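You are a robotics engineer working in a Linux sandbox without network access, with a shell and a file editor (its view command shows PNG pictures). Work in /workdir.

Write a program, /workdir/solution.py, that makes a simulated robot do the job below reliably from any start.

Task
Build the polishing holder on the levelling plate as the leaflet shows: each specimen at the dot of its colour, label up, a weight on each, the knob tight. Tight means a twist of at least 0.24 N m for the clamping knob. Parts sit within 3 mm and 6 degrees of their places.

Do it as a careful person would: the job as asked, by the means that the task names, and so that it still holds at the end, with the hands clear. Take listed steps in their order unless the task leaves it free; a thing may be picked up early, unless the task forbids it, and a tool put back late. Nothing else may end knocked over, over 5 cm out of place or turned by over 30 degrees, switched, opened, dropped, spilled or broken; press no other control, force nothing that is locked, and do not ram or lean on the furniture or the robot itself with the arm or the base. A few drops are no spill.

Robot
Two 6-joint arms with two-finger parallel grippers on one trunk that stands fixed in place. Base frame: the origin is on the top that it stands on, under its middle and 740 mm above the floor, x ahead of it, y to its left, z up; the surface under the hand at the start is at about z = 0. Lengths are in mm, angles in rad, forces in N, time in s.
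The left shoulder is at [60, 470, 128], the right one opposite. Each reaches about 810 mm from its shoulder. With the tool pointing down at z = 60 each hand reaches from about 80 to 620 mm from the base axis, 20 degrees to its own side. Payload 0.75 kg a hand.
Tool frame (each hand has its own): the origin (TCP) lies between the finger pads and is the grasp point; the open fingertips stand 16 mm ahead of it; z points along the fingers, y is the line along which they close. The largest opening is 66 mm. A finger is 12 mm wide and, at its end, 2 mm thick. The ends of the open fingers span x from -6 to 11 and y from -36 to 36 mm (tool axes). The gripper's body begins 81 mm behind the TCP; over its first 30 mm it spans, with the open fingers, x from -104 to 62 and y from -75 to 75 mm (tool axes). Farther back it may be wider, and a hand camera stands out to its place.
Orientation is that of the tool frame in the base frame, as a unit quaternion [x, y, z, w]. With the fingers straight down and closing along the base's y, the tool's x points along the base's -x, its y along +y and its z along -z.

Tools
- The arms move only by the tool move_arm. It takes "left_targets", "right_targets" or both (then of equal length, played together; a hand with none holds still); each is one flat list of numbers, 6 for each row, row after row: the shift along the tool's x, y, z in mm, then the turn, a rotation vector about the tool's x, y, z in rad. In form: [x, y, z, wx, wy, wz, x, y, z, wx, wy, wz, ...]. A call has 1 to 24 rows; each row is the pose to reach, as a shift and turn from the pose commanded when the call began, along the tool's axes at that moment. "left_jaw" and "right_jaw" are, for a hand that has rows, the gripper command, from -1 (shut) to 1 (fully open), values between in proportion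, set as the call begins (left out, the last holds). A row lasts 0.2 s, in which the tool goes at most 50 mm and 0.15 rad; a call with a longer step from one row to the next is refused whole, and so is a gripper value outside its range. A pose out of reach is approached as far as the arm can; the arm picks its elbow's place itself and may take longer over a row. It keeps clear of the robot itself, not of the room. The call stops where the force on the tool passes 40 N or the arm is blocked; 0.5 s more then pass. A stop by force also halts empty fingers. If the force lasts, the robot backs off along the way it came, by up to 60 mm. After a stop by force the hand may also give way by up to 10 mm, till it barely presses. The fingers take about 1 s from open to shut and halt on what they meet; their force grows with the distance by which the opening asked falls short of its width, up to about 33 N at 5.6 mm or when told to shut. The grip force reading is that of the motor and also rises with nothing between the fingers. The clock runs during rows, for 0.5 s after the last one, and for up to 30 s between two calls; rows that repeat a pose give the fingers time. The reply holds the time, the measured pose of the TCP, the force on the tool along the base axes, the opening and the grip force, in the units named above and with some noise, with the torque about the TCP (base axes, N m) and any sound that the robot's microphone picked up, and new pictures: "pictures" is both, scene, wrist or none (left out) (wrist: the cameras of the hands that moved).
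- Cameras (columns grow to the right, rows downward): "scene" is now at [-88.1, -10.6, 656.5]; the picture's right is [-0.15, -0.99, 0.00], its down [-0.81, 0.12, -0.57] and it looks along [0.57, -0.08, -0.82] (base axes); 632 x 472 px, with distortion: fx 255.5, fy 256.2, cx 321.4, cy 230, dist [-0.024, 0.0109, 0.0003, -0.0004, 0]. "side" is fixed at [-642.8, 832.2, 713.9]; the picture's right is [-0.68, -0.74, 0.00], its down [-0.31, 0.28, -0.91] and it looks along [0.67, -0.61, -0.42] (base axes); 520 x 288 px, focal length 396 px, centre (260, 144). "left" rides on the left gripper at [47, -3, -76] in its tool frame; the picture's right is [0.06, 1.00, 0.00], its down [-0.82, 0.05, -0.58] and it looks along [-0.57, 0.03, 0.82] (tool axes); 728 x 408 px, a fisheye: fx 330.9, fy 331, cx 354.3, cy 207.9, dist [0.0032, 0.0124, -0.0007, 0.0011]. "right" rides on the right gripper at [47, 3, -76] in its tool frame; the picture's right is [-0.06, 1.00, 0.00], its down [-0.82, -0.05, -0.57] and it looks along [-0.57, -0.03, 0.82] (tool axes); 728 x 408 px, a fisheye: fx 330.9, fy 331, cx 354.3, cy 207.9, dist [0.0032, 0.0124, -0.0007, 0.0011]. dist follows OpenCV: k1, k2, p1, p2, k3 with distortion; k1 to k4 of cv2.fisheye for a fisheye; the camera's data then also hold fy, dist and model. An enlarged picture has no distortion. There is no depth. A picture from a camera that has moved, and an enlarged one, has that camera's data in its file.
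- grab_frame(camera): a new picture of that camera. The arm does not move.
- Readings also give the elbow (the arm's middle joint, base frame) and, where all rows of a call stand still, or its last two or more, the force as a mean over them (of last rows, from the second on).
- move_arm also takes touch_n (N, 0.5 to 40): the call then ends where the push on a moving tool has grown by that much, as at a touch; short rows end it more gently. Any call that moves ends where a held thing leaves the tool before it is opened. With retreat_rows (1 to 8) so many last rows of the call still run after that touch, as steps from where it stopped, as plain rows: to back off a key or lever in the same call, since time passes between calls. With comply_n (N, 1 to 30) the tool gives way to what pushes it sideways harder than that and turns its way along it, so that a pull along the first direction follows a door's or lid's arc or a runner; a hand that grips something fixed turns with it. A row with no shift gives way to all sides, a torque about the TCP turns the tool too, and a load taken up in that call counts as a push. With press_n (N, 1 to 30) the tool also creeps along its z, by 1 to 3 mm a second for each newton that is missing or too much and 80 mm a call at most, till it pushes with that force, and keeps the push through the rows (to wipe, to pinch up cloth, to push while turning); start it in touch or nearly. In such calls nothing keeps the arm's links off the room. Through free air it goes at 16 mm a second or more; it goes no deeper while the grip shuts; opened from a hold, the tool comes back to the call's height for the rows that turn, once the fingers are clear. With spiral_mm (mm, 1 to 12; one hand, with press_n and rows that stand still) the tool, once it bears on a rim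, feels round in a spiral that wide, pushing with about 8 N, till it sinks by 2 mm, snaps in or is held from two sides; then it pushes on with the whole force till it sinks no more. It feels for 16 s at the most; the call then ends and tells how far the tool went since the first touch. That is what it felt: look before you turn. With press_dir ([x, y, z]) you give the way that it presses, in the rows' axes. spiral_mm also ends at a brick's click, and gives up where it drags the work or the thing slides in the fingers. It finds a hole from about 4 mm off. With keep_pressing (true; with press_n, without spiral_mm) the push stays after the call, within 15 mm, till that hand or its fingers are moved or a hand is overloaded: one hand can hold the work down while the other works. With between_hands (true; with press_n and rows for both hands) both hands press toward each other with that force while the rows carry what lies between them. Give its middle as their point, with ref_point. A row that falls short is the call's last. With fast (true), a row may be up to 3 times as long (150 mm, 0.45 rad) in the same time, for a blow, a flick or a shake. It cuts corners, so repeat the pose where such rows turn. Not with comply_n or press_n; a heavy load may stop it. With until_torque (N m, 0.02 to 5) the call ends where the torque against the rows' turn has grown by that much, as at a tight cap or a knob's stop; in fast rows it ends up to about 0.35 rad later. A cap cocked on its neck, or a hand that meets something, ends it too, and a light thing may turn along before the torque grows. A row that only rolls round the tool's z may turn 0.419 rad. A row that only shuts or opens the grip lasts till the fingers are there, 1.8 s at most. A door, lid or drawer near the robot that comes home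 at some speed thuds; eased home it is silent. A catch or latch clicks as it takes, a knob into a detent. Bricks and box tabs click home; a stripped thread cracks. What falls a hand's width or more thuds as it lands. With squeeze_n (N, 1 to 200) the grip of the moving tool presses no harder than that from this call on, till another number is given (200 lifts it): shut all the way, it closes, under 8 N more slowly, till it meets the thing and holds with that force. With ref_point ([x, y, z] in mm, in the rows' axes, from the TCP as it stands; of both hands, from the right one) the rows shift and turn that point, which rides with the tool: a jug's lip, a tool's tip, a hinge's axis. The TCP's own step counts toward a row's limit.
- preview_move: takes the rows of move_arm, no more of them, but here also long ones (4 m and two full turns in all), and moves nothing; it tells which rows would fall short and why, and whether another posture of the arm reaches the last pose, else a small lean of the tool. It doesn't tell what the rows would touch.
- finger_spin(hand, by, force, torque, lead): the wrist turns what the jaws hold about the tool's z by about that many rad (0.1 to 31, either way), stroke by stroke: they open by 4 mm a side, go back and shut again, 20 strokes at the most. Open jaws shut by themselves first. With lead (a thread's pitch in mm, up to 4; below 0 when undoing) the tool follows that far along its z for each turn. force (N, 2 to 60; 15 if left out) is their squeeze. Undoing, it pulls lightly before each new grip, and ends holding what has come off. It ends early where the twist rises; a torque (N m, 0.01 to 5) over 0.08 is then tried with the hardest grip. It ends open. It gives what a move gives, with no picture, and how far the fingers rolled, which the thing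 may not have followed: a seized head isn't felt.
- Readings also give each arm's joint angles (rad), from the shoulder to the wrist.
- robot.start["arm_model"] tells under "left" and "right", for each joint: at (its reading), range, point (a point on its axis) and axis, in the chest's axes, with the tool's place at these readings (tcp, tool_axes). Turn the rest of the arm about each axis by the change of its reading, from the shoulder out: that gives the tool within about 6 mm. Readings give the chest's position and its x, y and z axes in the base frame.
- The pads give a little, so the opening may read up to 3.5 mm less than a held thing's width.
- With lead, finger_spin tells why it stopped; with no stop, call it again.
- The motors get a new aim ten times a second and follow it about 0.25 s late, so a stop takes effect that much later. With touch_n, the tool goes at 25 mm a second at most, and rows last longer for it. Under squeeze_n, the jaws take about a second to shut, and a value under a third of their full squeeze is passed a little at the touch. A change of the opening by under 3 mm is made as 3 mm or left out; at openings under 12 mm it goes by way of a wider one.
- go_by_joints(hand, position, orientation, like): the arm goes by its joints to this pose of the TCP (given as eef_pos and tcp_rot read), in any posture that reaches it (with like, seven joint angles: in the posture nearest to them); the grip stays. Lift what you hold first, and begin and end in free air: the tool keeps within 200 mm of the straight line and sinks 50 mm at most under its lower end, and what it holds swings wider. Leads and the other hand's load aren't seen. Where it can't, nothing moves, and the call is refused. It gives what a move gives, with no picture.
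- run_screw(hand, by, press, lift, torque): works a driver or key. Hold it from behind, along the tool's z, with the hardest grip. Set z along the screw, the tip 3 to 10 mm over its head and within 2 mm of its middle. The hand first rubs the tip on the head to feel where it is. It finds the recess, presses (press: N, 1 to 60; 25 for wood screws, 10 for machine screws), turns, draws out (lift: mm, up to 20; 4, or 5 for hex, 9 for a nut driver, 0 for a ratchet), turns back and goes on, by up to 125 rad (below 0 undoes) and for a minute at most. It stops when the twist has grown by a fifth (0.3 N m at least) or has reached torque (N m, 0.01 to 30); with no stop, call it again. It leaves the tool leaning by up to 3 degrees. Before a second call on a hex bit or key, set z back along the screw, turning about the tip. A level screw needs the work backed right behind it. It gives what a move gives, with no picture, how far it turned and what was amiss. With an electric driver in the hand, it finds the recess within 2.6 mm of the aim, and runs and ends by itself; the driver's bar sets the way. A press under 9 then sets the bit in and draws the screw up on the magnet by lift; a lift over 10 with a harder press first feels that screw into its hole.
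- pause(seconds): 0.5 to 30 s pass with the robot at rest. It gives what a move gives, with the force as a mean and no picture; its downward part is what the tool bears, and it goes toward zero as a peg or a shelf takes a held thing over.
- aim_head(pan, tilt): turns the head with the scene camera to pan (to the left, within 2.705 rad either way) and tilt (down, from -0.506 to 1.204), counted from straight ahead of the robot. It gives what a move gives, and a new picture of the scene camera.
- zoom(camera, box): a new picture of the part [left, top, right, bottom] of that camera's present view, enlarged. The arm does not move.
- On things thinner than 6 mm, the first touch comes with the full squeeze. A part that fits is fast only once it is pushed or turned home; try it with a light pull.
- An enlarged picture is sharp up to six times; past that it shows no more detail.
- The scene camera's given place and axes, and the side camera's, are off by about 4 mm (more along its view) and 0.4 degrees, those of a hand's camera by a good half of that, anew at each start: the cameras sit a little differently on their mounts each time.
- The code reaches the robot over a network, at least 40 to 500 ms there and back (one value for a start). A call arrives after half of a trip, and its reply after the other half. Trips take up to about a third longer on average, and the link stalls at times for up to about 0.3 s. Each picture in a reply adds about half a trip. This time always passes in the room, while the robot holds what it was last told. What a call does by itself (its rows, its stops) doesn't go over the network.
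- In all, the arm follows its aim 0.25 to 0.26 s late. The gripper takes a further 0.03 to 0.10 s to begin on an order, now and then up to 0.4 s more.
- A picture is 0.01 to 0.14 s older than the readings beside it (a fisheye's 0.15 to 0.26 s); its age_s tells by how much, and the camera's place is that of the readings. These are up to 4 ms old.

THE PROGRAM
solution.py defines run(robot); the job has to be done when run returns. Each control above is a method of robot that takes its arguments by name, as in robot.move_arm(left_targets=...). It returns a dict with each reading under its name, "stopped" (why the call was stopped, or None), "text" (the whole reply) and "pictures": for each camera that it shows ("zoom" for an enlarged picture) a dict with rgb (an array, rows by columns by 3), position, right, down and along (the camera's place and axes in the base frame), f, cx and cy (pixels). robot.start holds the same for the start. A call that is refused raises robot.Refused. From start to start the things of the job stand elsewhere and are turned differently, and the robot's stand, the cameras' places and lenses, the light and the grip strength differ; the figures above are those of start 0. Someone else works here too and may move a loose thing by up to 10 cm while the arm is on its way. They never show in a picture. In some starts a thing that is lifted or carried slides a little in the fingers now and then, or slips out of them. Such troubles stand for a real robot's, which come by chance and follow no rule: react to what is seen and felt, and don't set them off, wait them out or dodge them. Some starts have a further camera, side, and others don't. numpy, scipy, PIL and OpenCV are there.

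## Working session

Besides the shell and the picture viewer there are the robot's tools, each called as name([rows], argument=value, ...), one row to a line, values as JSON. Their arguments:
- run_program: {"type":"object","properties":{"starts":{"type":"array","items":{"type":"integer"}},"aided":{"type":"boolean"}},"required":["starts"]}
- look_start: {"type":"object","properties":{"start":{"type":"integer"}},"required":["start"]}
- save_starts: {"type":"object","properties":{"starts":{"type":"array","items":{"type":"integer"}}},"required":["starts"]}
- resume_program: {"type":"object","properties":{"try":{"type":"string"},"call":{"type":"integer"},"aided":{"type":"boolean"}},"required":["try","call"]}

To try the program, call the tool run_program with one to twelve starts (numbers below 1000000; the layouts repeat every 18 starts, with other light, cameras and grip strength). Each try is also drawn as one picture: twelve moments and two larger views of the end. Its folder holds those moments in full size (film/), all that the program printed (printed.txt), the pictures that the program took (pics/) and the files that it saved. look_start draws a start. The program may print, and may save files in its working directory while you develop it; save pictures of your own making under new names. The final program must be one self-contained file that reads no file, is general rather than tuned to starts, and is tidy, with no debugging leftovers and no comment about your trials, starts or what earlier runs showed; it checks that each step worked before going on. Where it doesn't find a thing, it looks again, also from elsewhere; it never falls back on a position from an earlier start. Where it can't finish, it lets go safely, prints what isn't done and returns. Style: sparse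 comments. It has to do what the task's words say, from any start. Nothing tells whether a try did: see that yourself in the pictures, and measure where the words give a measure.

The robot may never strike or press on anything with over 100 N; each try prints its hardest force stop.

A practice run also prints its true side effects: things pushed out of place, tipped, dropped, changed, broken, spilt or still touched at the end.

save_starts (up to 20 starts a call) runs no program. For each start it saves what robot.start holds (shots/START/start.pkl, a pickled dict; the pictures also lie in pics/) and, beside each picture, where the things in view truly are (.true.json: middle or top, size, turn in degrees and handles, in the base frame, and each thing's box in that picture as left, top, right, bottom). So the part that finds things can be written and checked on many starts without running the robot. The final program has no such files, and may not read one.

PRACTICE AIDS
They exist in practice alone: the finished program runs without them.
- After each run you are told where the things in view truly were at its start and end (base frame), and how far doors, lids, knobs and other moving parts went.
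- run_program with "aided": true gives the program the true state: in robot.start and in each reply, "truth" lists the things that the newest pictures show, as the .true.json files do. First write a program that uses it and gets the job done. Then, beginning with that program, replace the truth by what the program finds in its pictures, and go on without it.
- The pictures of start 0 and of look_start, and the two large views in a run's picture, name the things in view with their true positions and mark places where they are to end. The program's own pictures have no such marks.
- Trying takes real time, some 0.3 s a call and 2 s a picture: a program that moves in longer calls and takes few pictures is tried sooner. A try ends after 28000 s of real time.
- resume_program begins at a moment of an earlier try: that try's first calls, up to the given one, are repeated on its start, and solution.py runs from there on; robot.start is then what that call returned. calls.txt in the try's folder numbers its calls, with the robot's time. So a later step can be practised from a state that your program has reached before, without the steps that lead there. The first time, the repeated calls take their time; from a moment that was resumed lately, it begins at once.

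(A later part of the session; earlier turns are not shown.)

```bash
cd /workdir; cat src/g_hand.py
```

```text
# ---------------------------------------------------------------- head and hands

STROKE = 2.6
TIGHT, FIRM = 0.32, 0.39
LIGHT, HARD = 4, 200


def box_around(point, half):
    return np.asarray(point) + Block(*2 * np.array(half)).skin


def eased(path, effort):
    """Resamples a path, one step for each unit of effort, with a gentle start and end."""
    along = np.r_[0, np.cumsum(np.asarray(effort) + 1e-6)]
    count = int(along[-1] + 2.5)
    speed = np.minimum(np.minimum(np.arange(count) + 0.7, count - np.arange(count) - 0.5), 2.5)
    marks = along[-1] * np.cumsum(speed) / speed.sum()
    return np.array([np.interp(marks, along, column) for column in np.transpose(path)]).T


class Head:
    """The scene camera; fix sets its mount right."""

    def __init__(self, link):
        self.link, self.fix, self.gain = link, np.eye(4), 1.0
        self.angles = self.picture = None

    def aim(self, pan, down):
        if self.angles != (pan, down):
            self.picture = self.link.call("aim_head", pan=pan, tilt=down)["pictures"]["scene"]
            self.angles = pan, down

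    def look(self, points):
        """An enlarged view of the points, without what the arms hide."""
        whole = View(self.picture, camera_pose(self.picture) @ self.fix)
        pixels, size = whole.project(points), np.array([whole.width, whole.height])
        corner = np.clip(pixels.min(0), 0, size - 40)
        box = [int(v) for v in (*corner, *np.clip(pixels.max(0), corner + 39, size))]
        picture = self.link.call("zoom", camera="scene", box=box)["pictures"]["zoom"]
        view = View(picture, camera_pose(picture) @ self.fix, self.gain)
        for arm in self.link.arms:
            gripper = Gripper(arm.width)
            view.cover(apply(arm.pose, gripper.points), np.maximum(gripper.margins, 6))
            view.cover(arm.chain.links(arm.read)[4:], [35] * 12)
            if arm.part and arm.pose[2, 3] > 250:
                view.cover([(arm.pose @ arm.hold)[:3, 3]], [arm.part.kind.shape.size + 8])
        return view


class Hand(Arm):
    """An arm with its gripper and camera. hold is the pose of the held part in the tool frame."""

    def __init__(self, link, side, bench, head):
        super().__init__(link, side)
        self.bench, self.head, self.gain = bench, head, 1.0
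        self.grip = self.hold = self.taken_from = None
        self.spread, self.idling = OPENING, [0.06]
        self.home = frame(DOWN, self.chain.shoulder + (240, 0, 170))

    def has_lost_part(self):
        return self.part is not None and self.width < self.grip.width - 8

    def play(self, rows, **options):
        done = super().play(rows, **options)
        if self.has_lost_part():
            raise Failed(f"the {self.part.kind.name} has slipped from the fingers")
        return done

    def jaw(self, opening):
        self.spread = opening or self.spread
        return {self.side + "_jaw": float(np.clip(2 * opening / OPENING - 1, -1, 1))}

    def set_opening(self, opening, squeeze=HARD):
        self.send([self.command], squeeze_n=squeeze, **self.jaw(opening))

    def glide(self, *poses, pace=18.0, **options):
        """Goes along straight lines, at so many millimetres a row."""
        path, effort = [self.read], []
        for start, end in zip((self.pose,) + poses, poses):
            step = difference(end, start)
            path += [self.joints(advanced(start, step * k / 6)) for k in range(1, 7)]
            effort += [max(norm(step[:3]) / pace, norm(step[3:]) / 0.1) / 6] * 6
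        self.follow(eased(path, effort), **options)

    def settle(self, tool):
        """Goes to a pose for a grip, and corrects till it is there."""
        known_drag = self.drag.state.copy()
        for attempt in range(4):
            miss = local_to(tool, self.pose[:3, 3])
            if (abs(miss) < (1.8, 1.2, 1.6)).all():
                break
            if attempt >= 2 and miss[2] < -6:
                self.drag.state = known_drag
                raise Failed("the fingers are held up by something")
            self.glide(tool, pace=9)

    def raised(self, pose, height, span):
        """Joint angles above a pose, drawn in to the span, and as far as the arm's reach demands."""
        pose = shifted(pose, UP * max(height - pose[2, 3], 0))
        inward = (self.chain.shoulder - pose[:3, 3]) * (1, 1, 0)
        options = [self.joints(shifted(pose, unit(inward) * step))
                   for step in max(norm(inward) - span, 0) + np.arange(0, 200, 10)]
        q = next((q for q in options if q[2] - self.chain.bend > 0.4), options[-1])
        return np.clip(q, *(self.chain.limits + (0.05, -0.05)).T)

    def room_along(self, tools):
        """By how much a path passes things, less a margin that shrinks toward its ends."""
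        gripper = Gripper(max(self.width, 44))
        points, margins = gripper.points, gripper.margins
        if self.part:
            points = np.vstack([points, apply(self.hold, self.part.kind.shape.skin)])
            margins = np.pad(margins, (0, len(points) - len(margins)))
        obstacles = self.bench.obstacles(self.part)
        room = np.array([(gaps(apply(tool, points), obstacles) - margins).min() for tool in tools])
        spots = np.array([tool[:3, 3] for tool in tools])
        ends = [room[end] + 0.25 * norm(spots - spots[end], axis=1) for end in (0, -1)]
        return (room - np.minimum(np.minimum(*ends) - 4, 28)).min()

    def travel(self, pose, **options):
        """Goes by the joints to a pose, rising and drawing in as far as it takes to pass things."""
        with suppress(Failed):
            self.restate()
        best = None
        for span, height in product((np.inf, 320), (0, 130, 160, 200, 250, 310)):
            above = [self.raised(end, height, span) for end in (self.pose, pose)]
            stops = self.read, *above, self.joints(pose)
            path = np.vstack([np.linspace(a, b, 8) for a, b in zip(stops, stops[1:])])
            tools = [self.pose_at(q) for q in path]
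            room = self.room_along(tools) if self.bench.mat else 0.0
            if best is None or room > best[0] + 2:
                best = room, path, tools
            if room >= 0:
                break
        path, tools = best[1:]
        trace("travel", self.side, best[0], height)
        steps = np.array([difference(b, a) for a, b in zip(tools, tools[1:])])
        # A nearly straight elbow has to fold slowly, or its effort reads as a force on the tool.
        folding = abs(np.diff(path[:, 2])) / np.sin(np.clip(path[1:, 2] - self.chain.bend, 0.4, 1.5)) ** 2
        effort = norm(steps[:, :3], axis=1) / 36, norm(steps[:, 3:], axis=1) / 0.125, folding / 0.2
        self.follow(eased(path, np.max(effort, 0)), **options)

    def park(self):
        if norm(difference(self.pose, self.home)[:3]) > 45:
            self.travel(self.home)

    def vantage(self, point, distance, roll=0.0):
        """A pose from which the camera looks at a point, or None if there is none."""
        x, y, _ = point - self.chain.shoulder
        for lean in (0.15, 0.35, 0.0, 0.55, -0.2, -0.45):
            tool = frame(about_z(np.arctan2(y, x)) @ about_y(-lean) @ DOWN @ about_z(roll))
            tool = shifted(tool, point - apply(tool @ self.mount, UP * distance))
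            out = norm((tool[:3, 3] - self.chain.shoulder)[:2])
            if (out > 150 and self.chain.room(self.joints(tool)) > 0.25
                    and Planner.crowding(OPENING, tool, self.bench.obstacles()) == 0):
                return tool
        return None

    def snap(self):
        picture = self.link.call("zoom", camera=self.side, box=[150, 0, 558, 408])["pictures"]["zoom"]
        return View(picture, self.pose @ self.mount, self.gain, 0.6)

    def look(self, view=None):
        """The camera's view, without the fingers."""
        view = view or self.snap()
        view.place(self.pose @ self.mount)
        for finger in Gripper(self.width).fingers:
            view.blank(view.free, apply(self.pose, finger))
        return view

    def calibrate(self):
        """Learns where the camera sits from the fingertips, and where the hand is from the plate."""
        shifts, plate = [], self.bench.plate
        nominal = self.mount
        for roll, opening, distance in ((0.0, 30, 250), (0.9, 50, 230), (-0.9, 40, 220), (0.0, 34, 200)):
            pose = self.vantage(plate[:3, 3], distance, roll)
            if pose is None:
                continue
            self.travel(pose, **self.jaw(opening))
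            view = self.snap()
            fit = locate(view, Gripper(self.width), self.pose, 5, (4, 0.002, 0.002))
            if fit.support > 0.5:
                shifts.append((inv(fit.pose) @ view.pose - nominal)[:3, 3])
                self.mount = shifted(nominal, np.mean(shifts, 0))
            view = self.look(view)
            fit = locate(view, PLATE, plate, 45, (25, 0.15, 0.15), spins=(-0.1, -0.05, 0, 0.05, 0.1))
            if fit.support > 0.45:
                self.correct(plate @ inv(fit.pose) @ self.pose)
                self.gain = mat_gain(view, fit.pose)
        if not shifts or np.isscalar(self.gain):
            raise Failed(f"the {self.side} camera does not find its fingers and the plate")

    def find(self, part):
        """Takes a close look at a part and at what is around it."""
        bench, view, kind = self.bench, self.look(), part.kind
        fits = [bench.identify(view, kind, apply(part.pose, kind.shape.bulk))]
        if fits[0].support < 0.55:
            fits.append(locate(view, kind.shape, part.pose, 20, (12, 0.15, 0.3), bench.fixed(), kind.colour,
                               ONE_SIXTH if kind.wide else (0.0,)))
            fits += [fit for seen, fit in bench.detect(view, kind.colour)
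                     if seen is kind and bench.vacant(fit.pose, part)]
        fit = max(fits, key=lambda fit: fit.support)
        if fit.support < 0.35:
            bench.mirages.append(part.pose)
            raise Failed(f"the {kind.name} is not where it was")
        gap = bench.gap_under(kind.shape, fit.pose)
        gap *= 0.7 * (abs(gap) < 9)
        self.error[8] -= gap
        view.place(self.pose @ self.mount)
        shift = fit.pose[:3, 3] - UP * gap - part.pose[:3, 3]
        part.pose = shifted(fit.pose, -UP * gap)
        for other in bench.loose():
            if other is not part and other.pose is not None and norm((other.pose - part.pose)[:3, 3]) < 110:
                shape, guess = other.kind.shape, shifted(other.pose, shift * (norm(shift) < 8))
                fit = locate(view, shape, guess, 8, (4, 0.05, 0.1), bench.racks, other.kind.colour)
                if fit.support > 0.5 and view.share(apply(fit.pose, shape.skin)) > 0.7:
                    other.pose = fit.pose

    def take(self, part, pose, grip):
        """Grips the part, which lies at that pose, and lifts it."""
        kind, bench = part.kind, self.bench
        self.glide(backed(pose @ grip.pose, 24))
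        others = bench.racks + bench.things(part)
        fit = locate(self.look(), kind.shape, pose, 8, (5, 0.05, 0.05), others, kind.colour)
        if fit.support < SEEN:
            raise Failed(f"the {kind.name} has moved")
        part.pose, tool = fit.pose, fit.pose @ grip.pose
        loose, snug = (Planner.crowding(grip.width + spare, tool, bench.obstacles(part))
                       for spare in (LOOSE, SNUG))
        if loose > snug + 1:
            self.set_opening(grip.width + SNUG)
        self.glide(backed(tool, 16), backed(tool, 1), pace=6)
        self.settle(tool)
        trace("take", kind.name, tool, self.pose)
        self.hold = inv(self.pose) @ part.pose
        self.set_opening(0)
        if not -6 < self.width - grip.width < 2.5:
            raise Failed(f"the fingers missed the {kind.name}")
        self.part, self.grip, self.taken_from = part, grip, part.pose
        self.glide(shifted(tool, UP * 48), pace=9)

    def measure_hold(self, view):
        kind, pose = self.part.kind, self.pose @ self.hold
        fit = locate(view, kind.shape, pose, 5, (3, 0.1, 0.1))
        if fit.support < 0.5:
            pivots = [self.pose @ frame(about_y(angle), UP * 10) @ frame(None, UP * -10) @ self.hold
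                      for angle in np.linspace(-0.6, 0.6, 9)]
            guesses = [shifted(pivot, UP * -drop) for pivot in pivots for drop in (0, 4, 8)]
            wider = match(view, kind.shape, guesses, 10, (5, 0.15, 0.15))
            fit = wider if wider.support > fit.support + 0.05 else fit
        if fit.support < SEEN:
            raise Failed(f"the {kind.name} is not seen in the fingers")
        self.hold = inv(self.pose) @ fit.pose

    def sight(self):
        """Measures where the hand and what it holds are, against the top of the stack."""
        view, held, slack = self.look(), [], (8, 0.04, 0.04)
        if self.part:
            self.measure_hold(view)
            held = [(self.part.kind.shape, self.pose @ self.hold)]
        if self.part and self.part.kind.wide:
            shape, pose = held[0]
            from_above = self.head.look(box_around(pose[:3, 3], (100, 100, 15)))
            fit = locate(from_above, shape, pose, 14, slack)
            true_pose = fit.pose @ inv(self.hold)
        else:
            marks, others = self.bench.landmarks()
            pose = marks[0][1]
            fit = locate(view, Group(marks), pose, 14, slack, others + held, spins=(-0.04, 0, 0.04))
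            true_pose = pose @ inv(fit.pose) @ self.pose
        if fit.support < SEEN:
            raise Failed("the holder is not where it was")
        trace("sight", difference(true_pose, self.pose), fit.support, self.hold)
        self.correct(true_pose)
        view.place(self.pose @ self.mount)
        return view

    def tool_for(self, goal, height):
        return shifted(goal, UP * height) @ inv(self.hold)

    def miss(self, goal):
        """How far the foot of the held part is from its place at the goal."""
        foot = UP * self.part.kind.shape.solids[:, 3].min()
        return apply(self.pose @ self.hold, foot) - apply(goal, foot)

    def line_up(self, goal):
        """Brings the held part to just above what it goes into."""
        kind = self.part.kind
        height = kind.entry + 6
        over = max(self.miss(goal)[2], height)
        self.glide(self.tool_for(goal, over), self.tool_for(goal, height), pace=9)
        self.sight()
        tool = self.tool_for(goal, 0)
        if (self.chain.room(self.joints(tool)) < 0
                or Planner.crowding(kind.width + SNUG, tool, self.bench.obstacles(self.part)) == np.inf):
            raise Failed(f"the {kind.name} has slid too far in the fingers")
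        for _ in range(7):
            askew = norm(difference(self.pose @ self.hold, goal)[3:])
            if norm(self.miss(goal)[:2]) < 0.55 and askew < 0.015:
                break
            self.follow([self.joints(self.tool_for(goal, height))])
        trace("lined", self.miss(goal), askew)

    def lower(self, goal, entry):
        """Lowers the held part to its goal, slowly past the entry; false if it stays up on something."""
        aim, lag = entry + 1, 0.0
        while aim > -2 and lag < 5.5:
            slow = lag > 2.5 or aim > entry - 9
            aim = max(aim - (4 if slow else 16), -2)
            self.glide(self.tool_for(goal, aim), pace=1 if slow else 4, free=False)
            lag = self.miss(goal)[2] - aim
            trace("lower", aim, self.miss(goal))
        return self.miss(goal)[2] < 3

    def let_go(self, rise):
        """Opens the fingers a little and draws them straight up."""
        self.set_opening(self.grip.width + SNUG)
        self.part = None
        self.glide(shifted(self.pose, UP * rise), pace=10)

    def set_down(self, pose):
        part = self.part
        self.travel(self.tool_for(pose, 40))
        with suppress(Failed):
            self.measure_hold(self.look())
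        self.glide(self.tool_for(pose, 12), pace=9)
        self.lower(shifted(pose, UP * -2), 0)
        part.pose = levelled(pose) if not part.kind.wide else pose
        self.let_go(45)

    def build_in(self, goal):
        part, kind = self.part, self.part.kind
        self.travel(self.tool_for(goal, kind.hover))
        self.sight()
        for offset in ((0, 0, 0), (0, 0, 0), *around(1.3, SIXTHS[[0, 3, 1, 4, 2, 5]])):
            self.line_up(shifted(goal, offset))
            if self.lower(shifted(goal, offset), kind.entry):
                break
        else:
            raise Failed(f"the {kind.name} does not go in")
        self.let_go(max(kind.hover, 45))
        part.pose = goal

    def run_down(self):
        """One stroke on the knob, with a grip too light to drag the loose plate along."""
        self.set_opening(0, LIGHT)
        if self.roll(STROKE - self.rolled, 0.16, until_torque=0.15):
            self.idling.append(self.twist)

    def pull_tight(self):
        """One stroke with a hard grip, in small steps once the knob bears; true if that makes it tight."""
        self.set_opening(0)
        if self.roll(STROKE - self.rolled, 0.1, until_torque=0.12):
            return False
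        twists = [0.0]
        for step in range(45):
            self.roll(np.clip((FIRM + 0.08 - twists[-1]) / 7, 0.02, 0.04))
            twists.append(self.twist - np.median(self.idling))
            trace("twist", self.twist, np.median(self.idling), self.rolled)
            runs_freely = step > 10 and max(twists[-10:]) < 0.12
            if twists[-1] > FIRM or runs_freely or self.rolled > STROKE + 0.3:
                break
        return max(twists) > TIGHT

    def tighten(self):
        """Turns the knob stroke by stroke, and looks at its height after each."""
        bench, knob, held = self.bench, self.bench.knob, side_grip(CLAMPING_KNOB, shy=1.0).pose
        opening, height, tight = CLAMPING_KNOB.width + LOOSE, np.inf, False

        def tool():
            place = bench.place_of(knob)
            return spun(place, heading(self.pose @ inv(held)) - heading(place)) @ held

        self.travel(backed(tool(), 40), **self.jaw(opening))
        self.roll(-STROKE - self.rolled)
        self.sight()
        self.settle(backed(tool(), 22))
        for _ in range(20):
            fit = locate(self.sight(), KNOB, bench.place_of(knob), 6, (4, 0.05, 0.05), bench.things(knob))
            before, (*off, height) = height, local_to(bench.plate, fit.pose[:3, 3])
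            trace("knob", np.r_[off, height - KNOB_HOME], fit.support, self.twist)
            if fit.support < SEEN or norm(off) > 3.5:
                raise Failed("the clamping knob is not on its stud")
            knob.seat = frame(None, UP * max(height, KNOB_HOME))
            if tight:
                break
            self.settle(tool())
            self.rest()
            if KNOB_HOME + 2.6 < height < before - 0.5:
                self.run_down()
            else:
                tight = self.pull_tight()
            self.set_opening(opening)
            if not tight:
                self.settle(tool())
                self.roll(-STROKE - self.rolled)
        self.glide(shifted(self.pose, UP * 45), pace=10)
        if not tight or height > KNOB_HOME + 2.5:
            raise Failed("the clamping knob does not come down tight")
        bench.tight, knob.seat = True, frame(None, UP * KNOB_HOME)
```

```bash
cd /workdir; cat src/a_base.py src/d_arm.py; cat build.py
```

```text
"""Builds the polishing holder: disc, specimens, ring, guide disc, knob, weights."""
from contextlib import suppress
from copy import deepcopy
from functools import lru_cache
from itertools import product

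import cv2
import numpy as np
from numpy.linalg import inv, norm
from scipy.optimize import linear_sum_assignment
from scipy.spatial.transform import Rotation

UP = np.array([0.0, 0.0, 1.0])
SIXTHS = np.radians(np.arange(0, 360, 60))
ONE_SIXTH = np.radians(np.arange(0, 60, 5))


class Failed(Exception):
    """A step did not work out."""


TROUBLES = Failed, ValueError, cv2.error


# ---------------------------------------------------------------- geometry

def unit(v):
    return np.asarray(v, float) / max(norm(v), 1e-9)


def turn(vector):
    return cv2.Rodrigues(np.asarray(vector, float))[0]


def turn_vector(rotation):
    return Rotation.from_matrix(rotation).as_rotvec()


def about_y(angle):
    c, s = np.cos(angle), np.sin(angle)
    return np.array([[c, 0, s], [0, 1, 0], [-s, 0, c]])


def about_z(angle):
    c, s = np.cos(angle), np.sin(angle)
    return np.array([[c, -s, 0], [s, c, 0], [0, 0, 1]])


def frame(rotation=None, origin=(0, 0, 0)):
    pose = np.eye(4)
    if rotation is not None:
        pose[:3, :3] = rotation
    pose[:3, 3] = origin
    return pose


def shifted(pose, shift):
    return frame(pose[:3, :3], pose[:3, 3] + shift)


def spun(pose, angle):
    return pose @ frame(about_z(angle))


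def difference(pose, origin):
    return np.r_[pose[:3, 3] - origin[:3, 3], turn_vector(pose[:3, :3] @ origin[:3, :3].T)]


def advanced(pose, step):
    return frame(turn(step[3:]) @ pose[:3, :3], pose[:3, 3] + step[:3])


def apply(pose, points):
    return np.asarray(points, float) @ pose[:3, :3].T + pose[:3, 3]


def local_to(pose, points):
    return (points - pose[:3, 3]) @ pose[:3, :3]


def angle_between(a, b):
    return np.arctan2(norm(np.cross(a, b)), np.dot(a, b))


def heading(pose):
    return np.arctan2(pose[1, 0], pose[0, 0])


def tilt(pose):
    return angle_between(pose[:3, 2], UP)


def wrap(angle, period=2 * np.pi):
    return (angle + period / 2) % period - period / 2


def around(radius, angles, z=0.0):
    return np.stack([radius * np.cos(angles), radius * np.sin(angles), z + 0 * angles], -1)


# ---------------------------------------------------------------- arms

JOINTS = [0, 1, 3, 4, 5, 6]
OPENING = 66.0


class Chain:
    """The kinematics of one arm: waist, shoulder, elbow and a ball wrist."""

    def __init__(self, model, chest):
        at, point = np.array(model["at"])[JOINTS], np.array(model["point"])[JOINTS]
        self.start, self.limits = at, np.array(model["range"])[JOINTS]
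        self.sense = np.sign(model["axis"][0][2])
        self.shoulder = point[1] + np.round(chest, 0)
        upper = about_z(-self.sense * at[0]) @ (point[2] - point[1])
        self.upper, self.bend = norm(upper), np.arctan2(upper[0], upper[2]) - at[1]
        self.fore, self.hand = norm(point[4] - point[2]), norm(model["tcp"] - point[4])

    def pose(self, q):
        waist = about_z(self.sense * q[0])
        fore = waist @ about_y(q[1] + q[2])
        tool = fore @ about_z(self.sense * q[3]) @ about_y(q[4]) @ about_z(self.sense * q[5])
        elbow = self.shoulder + self.upper * (waist @ about_y(q[1] + self.bend))[:, 2]
        return frame(tool, elbow + self.fore * fore[:, 2] + self.hand * tool[:, 2])

    def joints(self, pose):
        """The angles for a pose, with the elbow up; out of reach, the elbow comes out straight."""
        x, y, z = pose[:3, 3] - self.hand * pose[:3, 2] - self.shoulder
        waist, out = np.arctan2(y, x), np.hypot(x, y)
        cosine = (out ** 2 + z ** 2 - self.upper ** 2 - self.fore ** 2) / (2 * self.upper * self.fore)
        fold = np.arccos(np.clip(cosine, -1, 1))
        lean = np.arctan2(out, z) - np.arctan2(self.fore * np.sin(fold),
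                                               self.upper + self.fore * np.cos(fold))
        wrist = (about_z(waist) @ about_y(lean + fold)).T @ pose[:3, :3]
        return np.array([self.sense * waist, lean - self.bend, fold + self.bend,
                         self.sense * np.arctan2(wrist[1, 2], wrist[0, 2]),
                         np.arccos(np.clip(wrist[2, 2], -1, 1)),
                         self.sense * np.arctan2(wrist[2, 1], -wrist[2, 0])])

    def links(self, q):
        """Points along the upper arm and the forearm."""
        tool = self.pose(q)
        elbow = self.shoulder + self.upper * (about_z(self.sense * q[0]) @ about_y(q[1] + self.bend))[:, 2]
        wrist = tool[:3, 3] - self.hand * tool[:3, 2]
        return np.vstack([np.linspace(self.shoulder, elbow, 8), np.linspace(elbow, wrist, 8)])

    def jacobian(self, q):
        here = self.pose(q)
        return np.array([difference(self.pose(q + step), here) for step in 1e-5 * np.eye(6)]).T / 1e-5

    def sag(self, q, load):
        """How far (rad) the joints give under the weight of the arm and of a load (kg)."""
        elbow, fore = self.upper * np.sin(q[1] + self.bend), self.fore * np.sin(q[1] + q[2])
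        out = norm((self.pose(q)[:3, 3] - self.shoulder)[:2])
        return np.array([0, 2500 + 45 * elbow + 29 * fore + 42 * load * out,
                         6 * fore + (20 + 42 * load) * (out - elbow), 0, 0, 0]) / 1e6

    def friction(self, q):
        """The usual lag of each joint (rad); the shoulder's grows with the weight that it bears."""
        out = norm((self.pose(q)[:3, 3] - self.shoulder)[:2])
        return np.array([2.2, 2.5 + 0.0235 * out, 7.5, 2.0, 2.5, 1.8]) / 1000

    def room(self, q):
        """How far (rad) the joints are from their ends and from a straight elbow or wrist."""
        ends = np.minimum(q - self.limits[:, 0], self.limits[:, 1] - q).min()
        return min(ends, q[2] - self.bend - 0.3, q[4] - 0.2, 2.2 - abs(q[3]))


class Arm:
    """One arm. Its poses are true ones: the readings, corrected by what its camera has seen."""

    def __init__(self, link, side):
        start = link.robot.start
        self.link, self.side = link, side
        self.chain = Chain(start["arm_model"][side], start["chest position"])
        self.take_reading(start)
        self.command = self.chain.pose(self.read)
        self.mount = inv(self.command) @ camera_pose(start["pictures"][side])
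        self.error = np.zeros(9)
        self.doubt = np.diag(np.square([0.02, 0.02, 0.02, 0.04, 0.04, 0.04, 4, 4, 2]))
        self.drag, self.part = Drag(), None
        self.drag_before_stop = Drag()
        link.arms.append(self)

    def pose_at(self, read):
        return shifted(self.chain.pose(read + self.error[:6]), self.error[6:])

    @property
    def pose(self):
        return self.pose_at(self.read)

    @property
    def rolled(self):
        return self.chain.sense * self.read[5]

    def joints(self, pose):
        return self.chain.joints(shifted(pose, -self.error[6:])) - self.error[:6]

    def lifted(self, q):
        """The joint angles, raised by as much as the joints will sag."""
        return q - self.chain.sag(q, self.part.kind.mass if self.part else 0.0)

    def correct(self, true_pose):
        """Takes in a sighted pose of the tool (a Kalman step on joint and base offsets)."""
        self.doubt += np.diag(np.square([0.002, 0.003, 0.003, 0.002, 0.003, 0.002, 0.7, 0.7, 0.7]))
        noise = np.diag(np.square([0.2, 0.2, 0.2, 0.002, 0.002, 0.002]))
        before = self.error
        for _ in range(3):
            slope = np.c_[self.chain.jacobian(self.read + self.error[:6]), np.eye(6)[:, :3]]
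            gain = self.doubt @ slope.T @ inv(slope @ self.doubt @ slope.T + noise)
            miss = difference(true_pose, self.pose) + slope @ (self.error - before)
            self.error = before + gain @ miss
        self.doubt -= gain @ slope @ self.doubt

    def take_reading(self, reply):
        """The joint readings are coarse; the position reading sharpens them."""
        q = np.array(reply[self.side + "_joint angles"])[JOINTS]
        rest = reply[self.side + "_eef_pos"] - self.chain.pose(q)[:3, 3]
        self.read = q + np.linalg.pinv(self.chain.jacobian(q)[:3], rcond=0.05) @ rest
        self.width = reply[self.side + "_width"]
        self.twist = -self.chain.pose(self.read)[:3, 2] @ reply[self.side + "_torque"]

    def play(self, rows, **options):
        """One call's rows, given as poses relative to the command; false if a twist ended early."""
        targets = [float(v) for row in rows for v in np.r_[row[:3, 3], turn_vector(row[:3, :3])]]
        reply = self.link.call("move_arm", **{self.side + "_targets": targets}, **options)
        self.command = self.command @ rows[-1]
        stop = reply["stopped"] or "out of reach" * ("out of reach" in reply["text"])
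        if stop:
            self.command = self.chain.pose(self.read)
            self.drag_before_stop = self.drag_before_stop or deepcopy(self.drag)
            self.drag.forget()
            if "until_torque" not in options or not ("torque grew" in stop or "left the tool" in stop):
                raise Failed(f"the {self.side} arm stopped: {stop}")
        return not stop

    def restate(self):
        """At the start and after a stop the robot's command is known only roughly; this sets it."""
        if self.drag_before_stop is None:
            return
        q = self.lifted(self.read) + self.drag_before_stop.lead(0)
        pose = self.chain.pose(q)
        reply = self.link.call("go_by_joints", hand=self.side, position=pose[:3, 3].tolist(),
                               orientation=Rotation.from_matrix(pose[:3, :3]).as_quat().tolist(),
                               like=np.insert(q, 2, 0).tolist())
        self.command = pose
        if not reply["stopped"]:
            self.drag, self.drag_before_stop = self.drag_before_stop, None

    def roll(self, by, pace=0.4, **options):
        """Turns the last joint alone, clockwise for a hand that points down."""
        angles = np.r_[np.linspace(0, by, int(abs(by) / pace) + 2), by]
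        for first in range(0, len(angles) - 1, 24):
            rows = [frame(about_z(angle - angles[first])) for angle in angles[first + 1:first + 25]]
            if not self.play(rows, **options):
                return False
        return True

    def send(self, commands, **options):
        """Plays commanded poses as rows."""
        poses = []
        for pose in commands:
            last = poses[-1] if poses else self.command
            step = difference(pose, last)
            count = int(max(norm(step[:3]) / 48, norm(step[3:]) / 0.145)) + 1
            poses += [advanced(last, step * k / count) for k in range(1, count + 1)]
        for first in range(0, len(poses), 24):
            self.play([inv(self.command) @ pose for pose in poses[first:first + 24]], **options)

    def rest(self):
        """Sets the command so that it urges no joint either way."""
        self.send([self.chain.pose(self.lifted(self.read) + self.drag.lead(0))])

    def follow(self, path, free=True, **options):
        """Goes through joint angles, leading each joint by its drag."""
        before, path = self.read, np.array(path)
        push, commands = np.zeros(6), []
        for q, step in zip(path, np.diff(np.vstack([before, path]), axis=0)):
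            push = np.where(abs(step) > 0.0007 / np.sqrt(len(path)), np.sign(step), push)
            slope = push * self.chain.friction(q)
            commands.append(self.lifted(q) + self.drag.lead(slope))
        self.send([self.chain.pose(q) for q in commands + commands[-1:]], **options)
        trace("follow", self.side, self.pose_at(path[-1]), self.pose, self.drag.state.copy())
        trace("drag", self.side, before, path[-1], commands[-1], self.read, push, self.part and self.part.kind.name, self.hold, free, path[-min(3, len(path)):], len(path))
        if free:
            self.drag.learn(slope, path[-1] - self.read, self.read - before)


class Drag:
    """Learns how far each soft joint trails its command: an offset plus a multiple of its friction."""

    NOISE = np.array([1, 3, 4, 1.5, 3, 1.5]) / 1000

    def __init__(self):
        self.state = np.tile([0.0, 1.0], (6, 1))
        self.doubt = np.tile(np.diag([0.004 ** 2, 0.25 ** 2]), (6, 1, 1))

    def forget(self):
        self.doubt[:, 0, 0] += 0.005 ** 2

    def lead(self, friction):
        return self.state[:, 0] + self.state[:, 1] * friction

    def learn(self, friction, short, moved):
        self.doubt += np.diag([0.0006 ** 2, 0.03 ** 2])
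        for j in np.flatnonzero(friction):
            if abs(moved[j]) > 0.001 or short[j] * np.sign(friction[j]) > 0.0007:
                slope = np.array([1, friction[j]])
                gain = self.doubt[j] @ slope / (slope @ self.doubt[j] @ slope + self.NOISE[j] ** 2)
                self.state[j] += gain * np.clip(short[j], -0.03, 0.03)
                self.doubt[j] -= np.outer(gain, slope @ self.doubt[j])
        self.state[:, 1] = np.clip(self.state[:, 1], 0.3, 2.5)


class Link:
    """The way to the robot; it hands each reply's readings to the arms."""

    def __init__(self, robot):
        self.robot, self.arms = robot, []

    def call(self, name, **arguments):
        try:
            reply = getattr(self.robot, name)(**arguments)
        except self.robot.Refused as refusal:
            raise Failed(f"{name} was refused: {refusal}") from refusal
        if "left_eef_pos" in reply:
            for arm in self.arms:
                arm.take_reading(reply)
        trace("call", name, arguments, reply)
        return reply


import glob,sys,re
parts=[open(f).read() for f in sorted(glob.glob('/workdir/src/[a-y]_*.py'))]
src=''.join(parts)
if len(sys.argv)>1 and sys.argv[1]=='final':
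    src=re.sub(r'^\s*trace\(.*\n','',src,flags=re.M).rstrip()+'\n'
else:
    src+=open('/workdir/src/z_trace.py').read()
    for f in sys.argv[1:]: src+=open(f).read()
open('/workdir/solution.py','w').write(src)
```

```bash
cd /workdir; python3 build.py && python3 -c "import solution" && tail -70 solution.py | head -70
```

```text
                if troubles == 8:
                    break
        self.finish()


def run(robot):
    Job(robot).run()


import pickle, traceback, time, io, copy
TRACE = []
STATES = {}
COUNT = [0]
NAMES = {id(globals()[n]): n for n in "PLATE DISC GUIDE SPECIMEN RING KNOB WEIGHT RACK".split()}
def trace(*items):
    if items[0] == "call":
        COUNT[0] += 1
        r = items[3]
        a = {k: (v if not k.endswith("targets") else len(v) // 6) for k, v in items[2].items()}
        items = items[:2] + (a, {k: v for k, v in r.items() if k != "pictures"})
    TRACE.append((COUNT[0],) + items)
_match, _init = match, View.__init__
def match(view, shape, guesses, reach, slack, others=(), colour=None):
    fit = _match(view, shape, guesses, reach, slack, others, colour)
    import sys
    f = sys._getframe(1)
    while f.f_code.co_name in ("locate", "attempt", "<listcomp>"): f = f.f_back
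    trace("fit", f.f_code.co_name, view.number, view.pose, NAMES.get(id(shape.members[0][0] if isinstance(shape, Group) else shape)) or 2 * shape.sides[1][0][1], fit.pose.copy(), fit.support,
          [(NAMES[id(s)], p) for s, p in others if id(s) in NAMES])
    return fit
def _numbered(self, *a, **k):
    self.number = COUNT[0]
    _init(self, *a, **k)
View.__init__ = _numbered
def _shared():
    d = {n: v for n, v in globals().items() if isinstance(v, (type, Kind, Shape, Block)) and not n.startswith("_")}
    d.update({k.name: k for k in SPECIMENS})
    return d
def dump_state(job):
    ids = {id(v): n for n, v in _shared().items()}
    ids[id(job.link.robot)] = "robot"
    if job.head.picture: ids[id(job.head.picture["rgb"])] = "rgb"
    out = io.BytesIO()
    p = pickle.Pickler(out); p.persistent_id = lambda o: ids.get(id(o)); p.dump(job)
    STATES[COUNT[0]] = out.getvalue()
def load_state(data, robot):
    d = dict(_shared(), robot=robot, rgb=np.zeros((472, 632, 3), np.uint8))
    u = pickle.Unpickler(io.BytesIO(data)); u.persistent_load = d.get
    return u.load()
def _saving(name):
    plain = getattr(Job, name)
    def method(self):
        dump_state(self); trace("state", name)
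        return plain(self)
    setattr(Job, name, method)
_saving("step"); _saving("recover")
RESUME = None
def run(robot):
    try:
        if RESUME:
            COUNT[0] = RESUME[0]
            job = load_state(RESUME[1], robot)
            if RESUME[2] == "recover": job.recover()
        else:
            job = Job(robot)
        job.run()
    except BaseException:
        print(traceback.format_exc()[-900:] if not RESUME else traceback.format_exc()[-200:])
    pickle.dump(TRACE, open("trace.pkl", "wb"))
    pickle.dump(STATES, open("states.pkl", "wb"))
```

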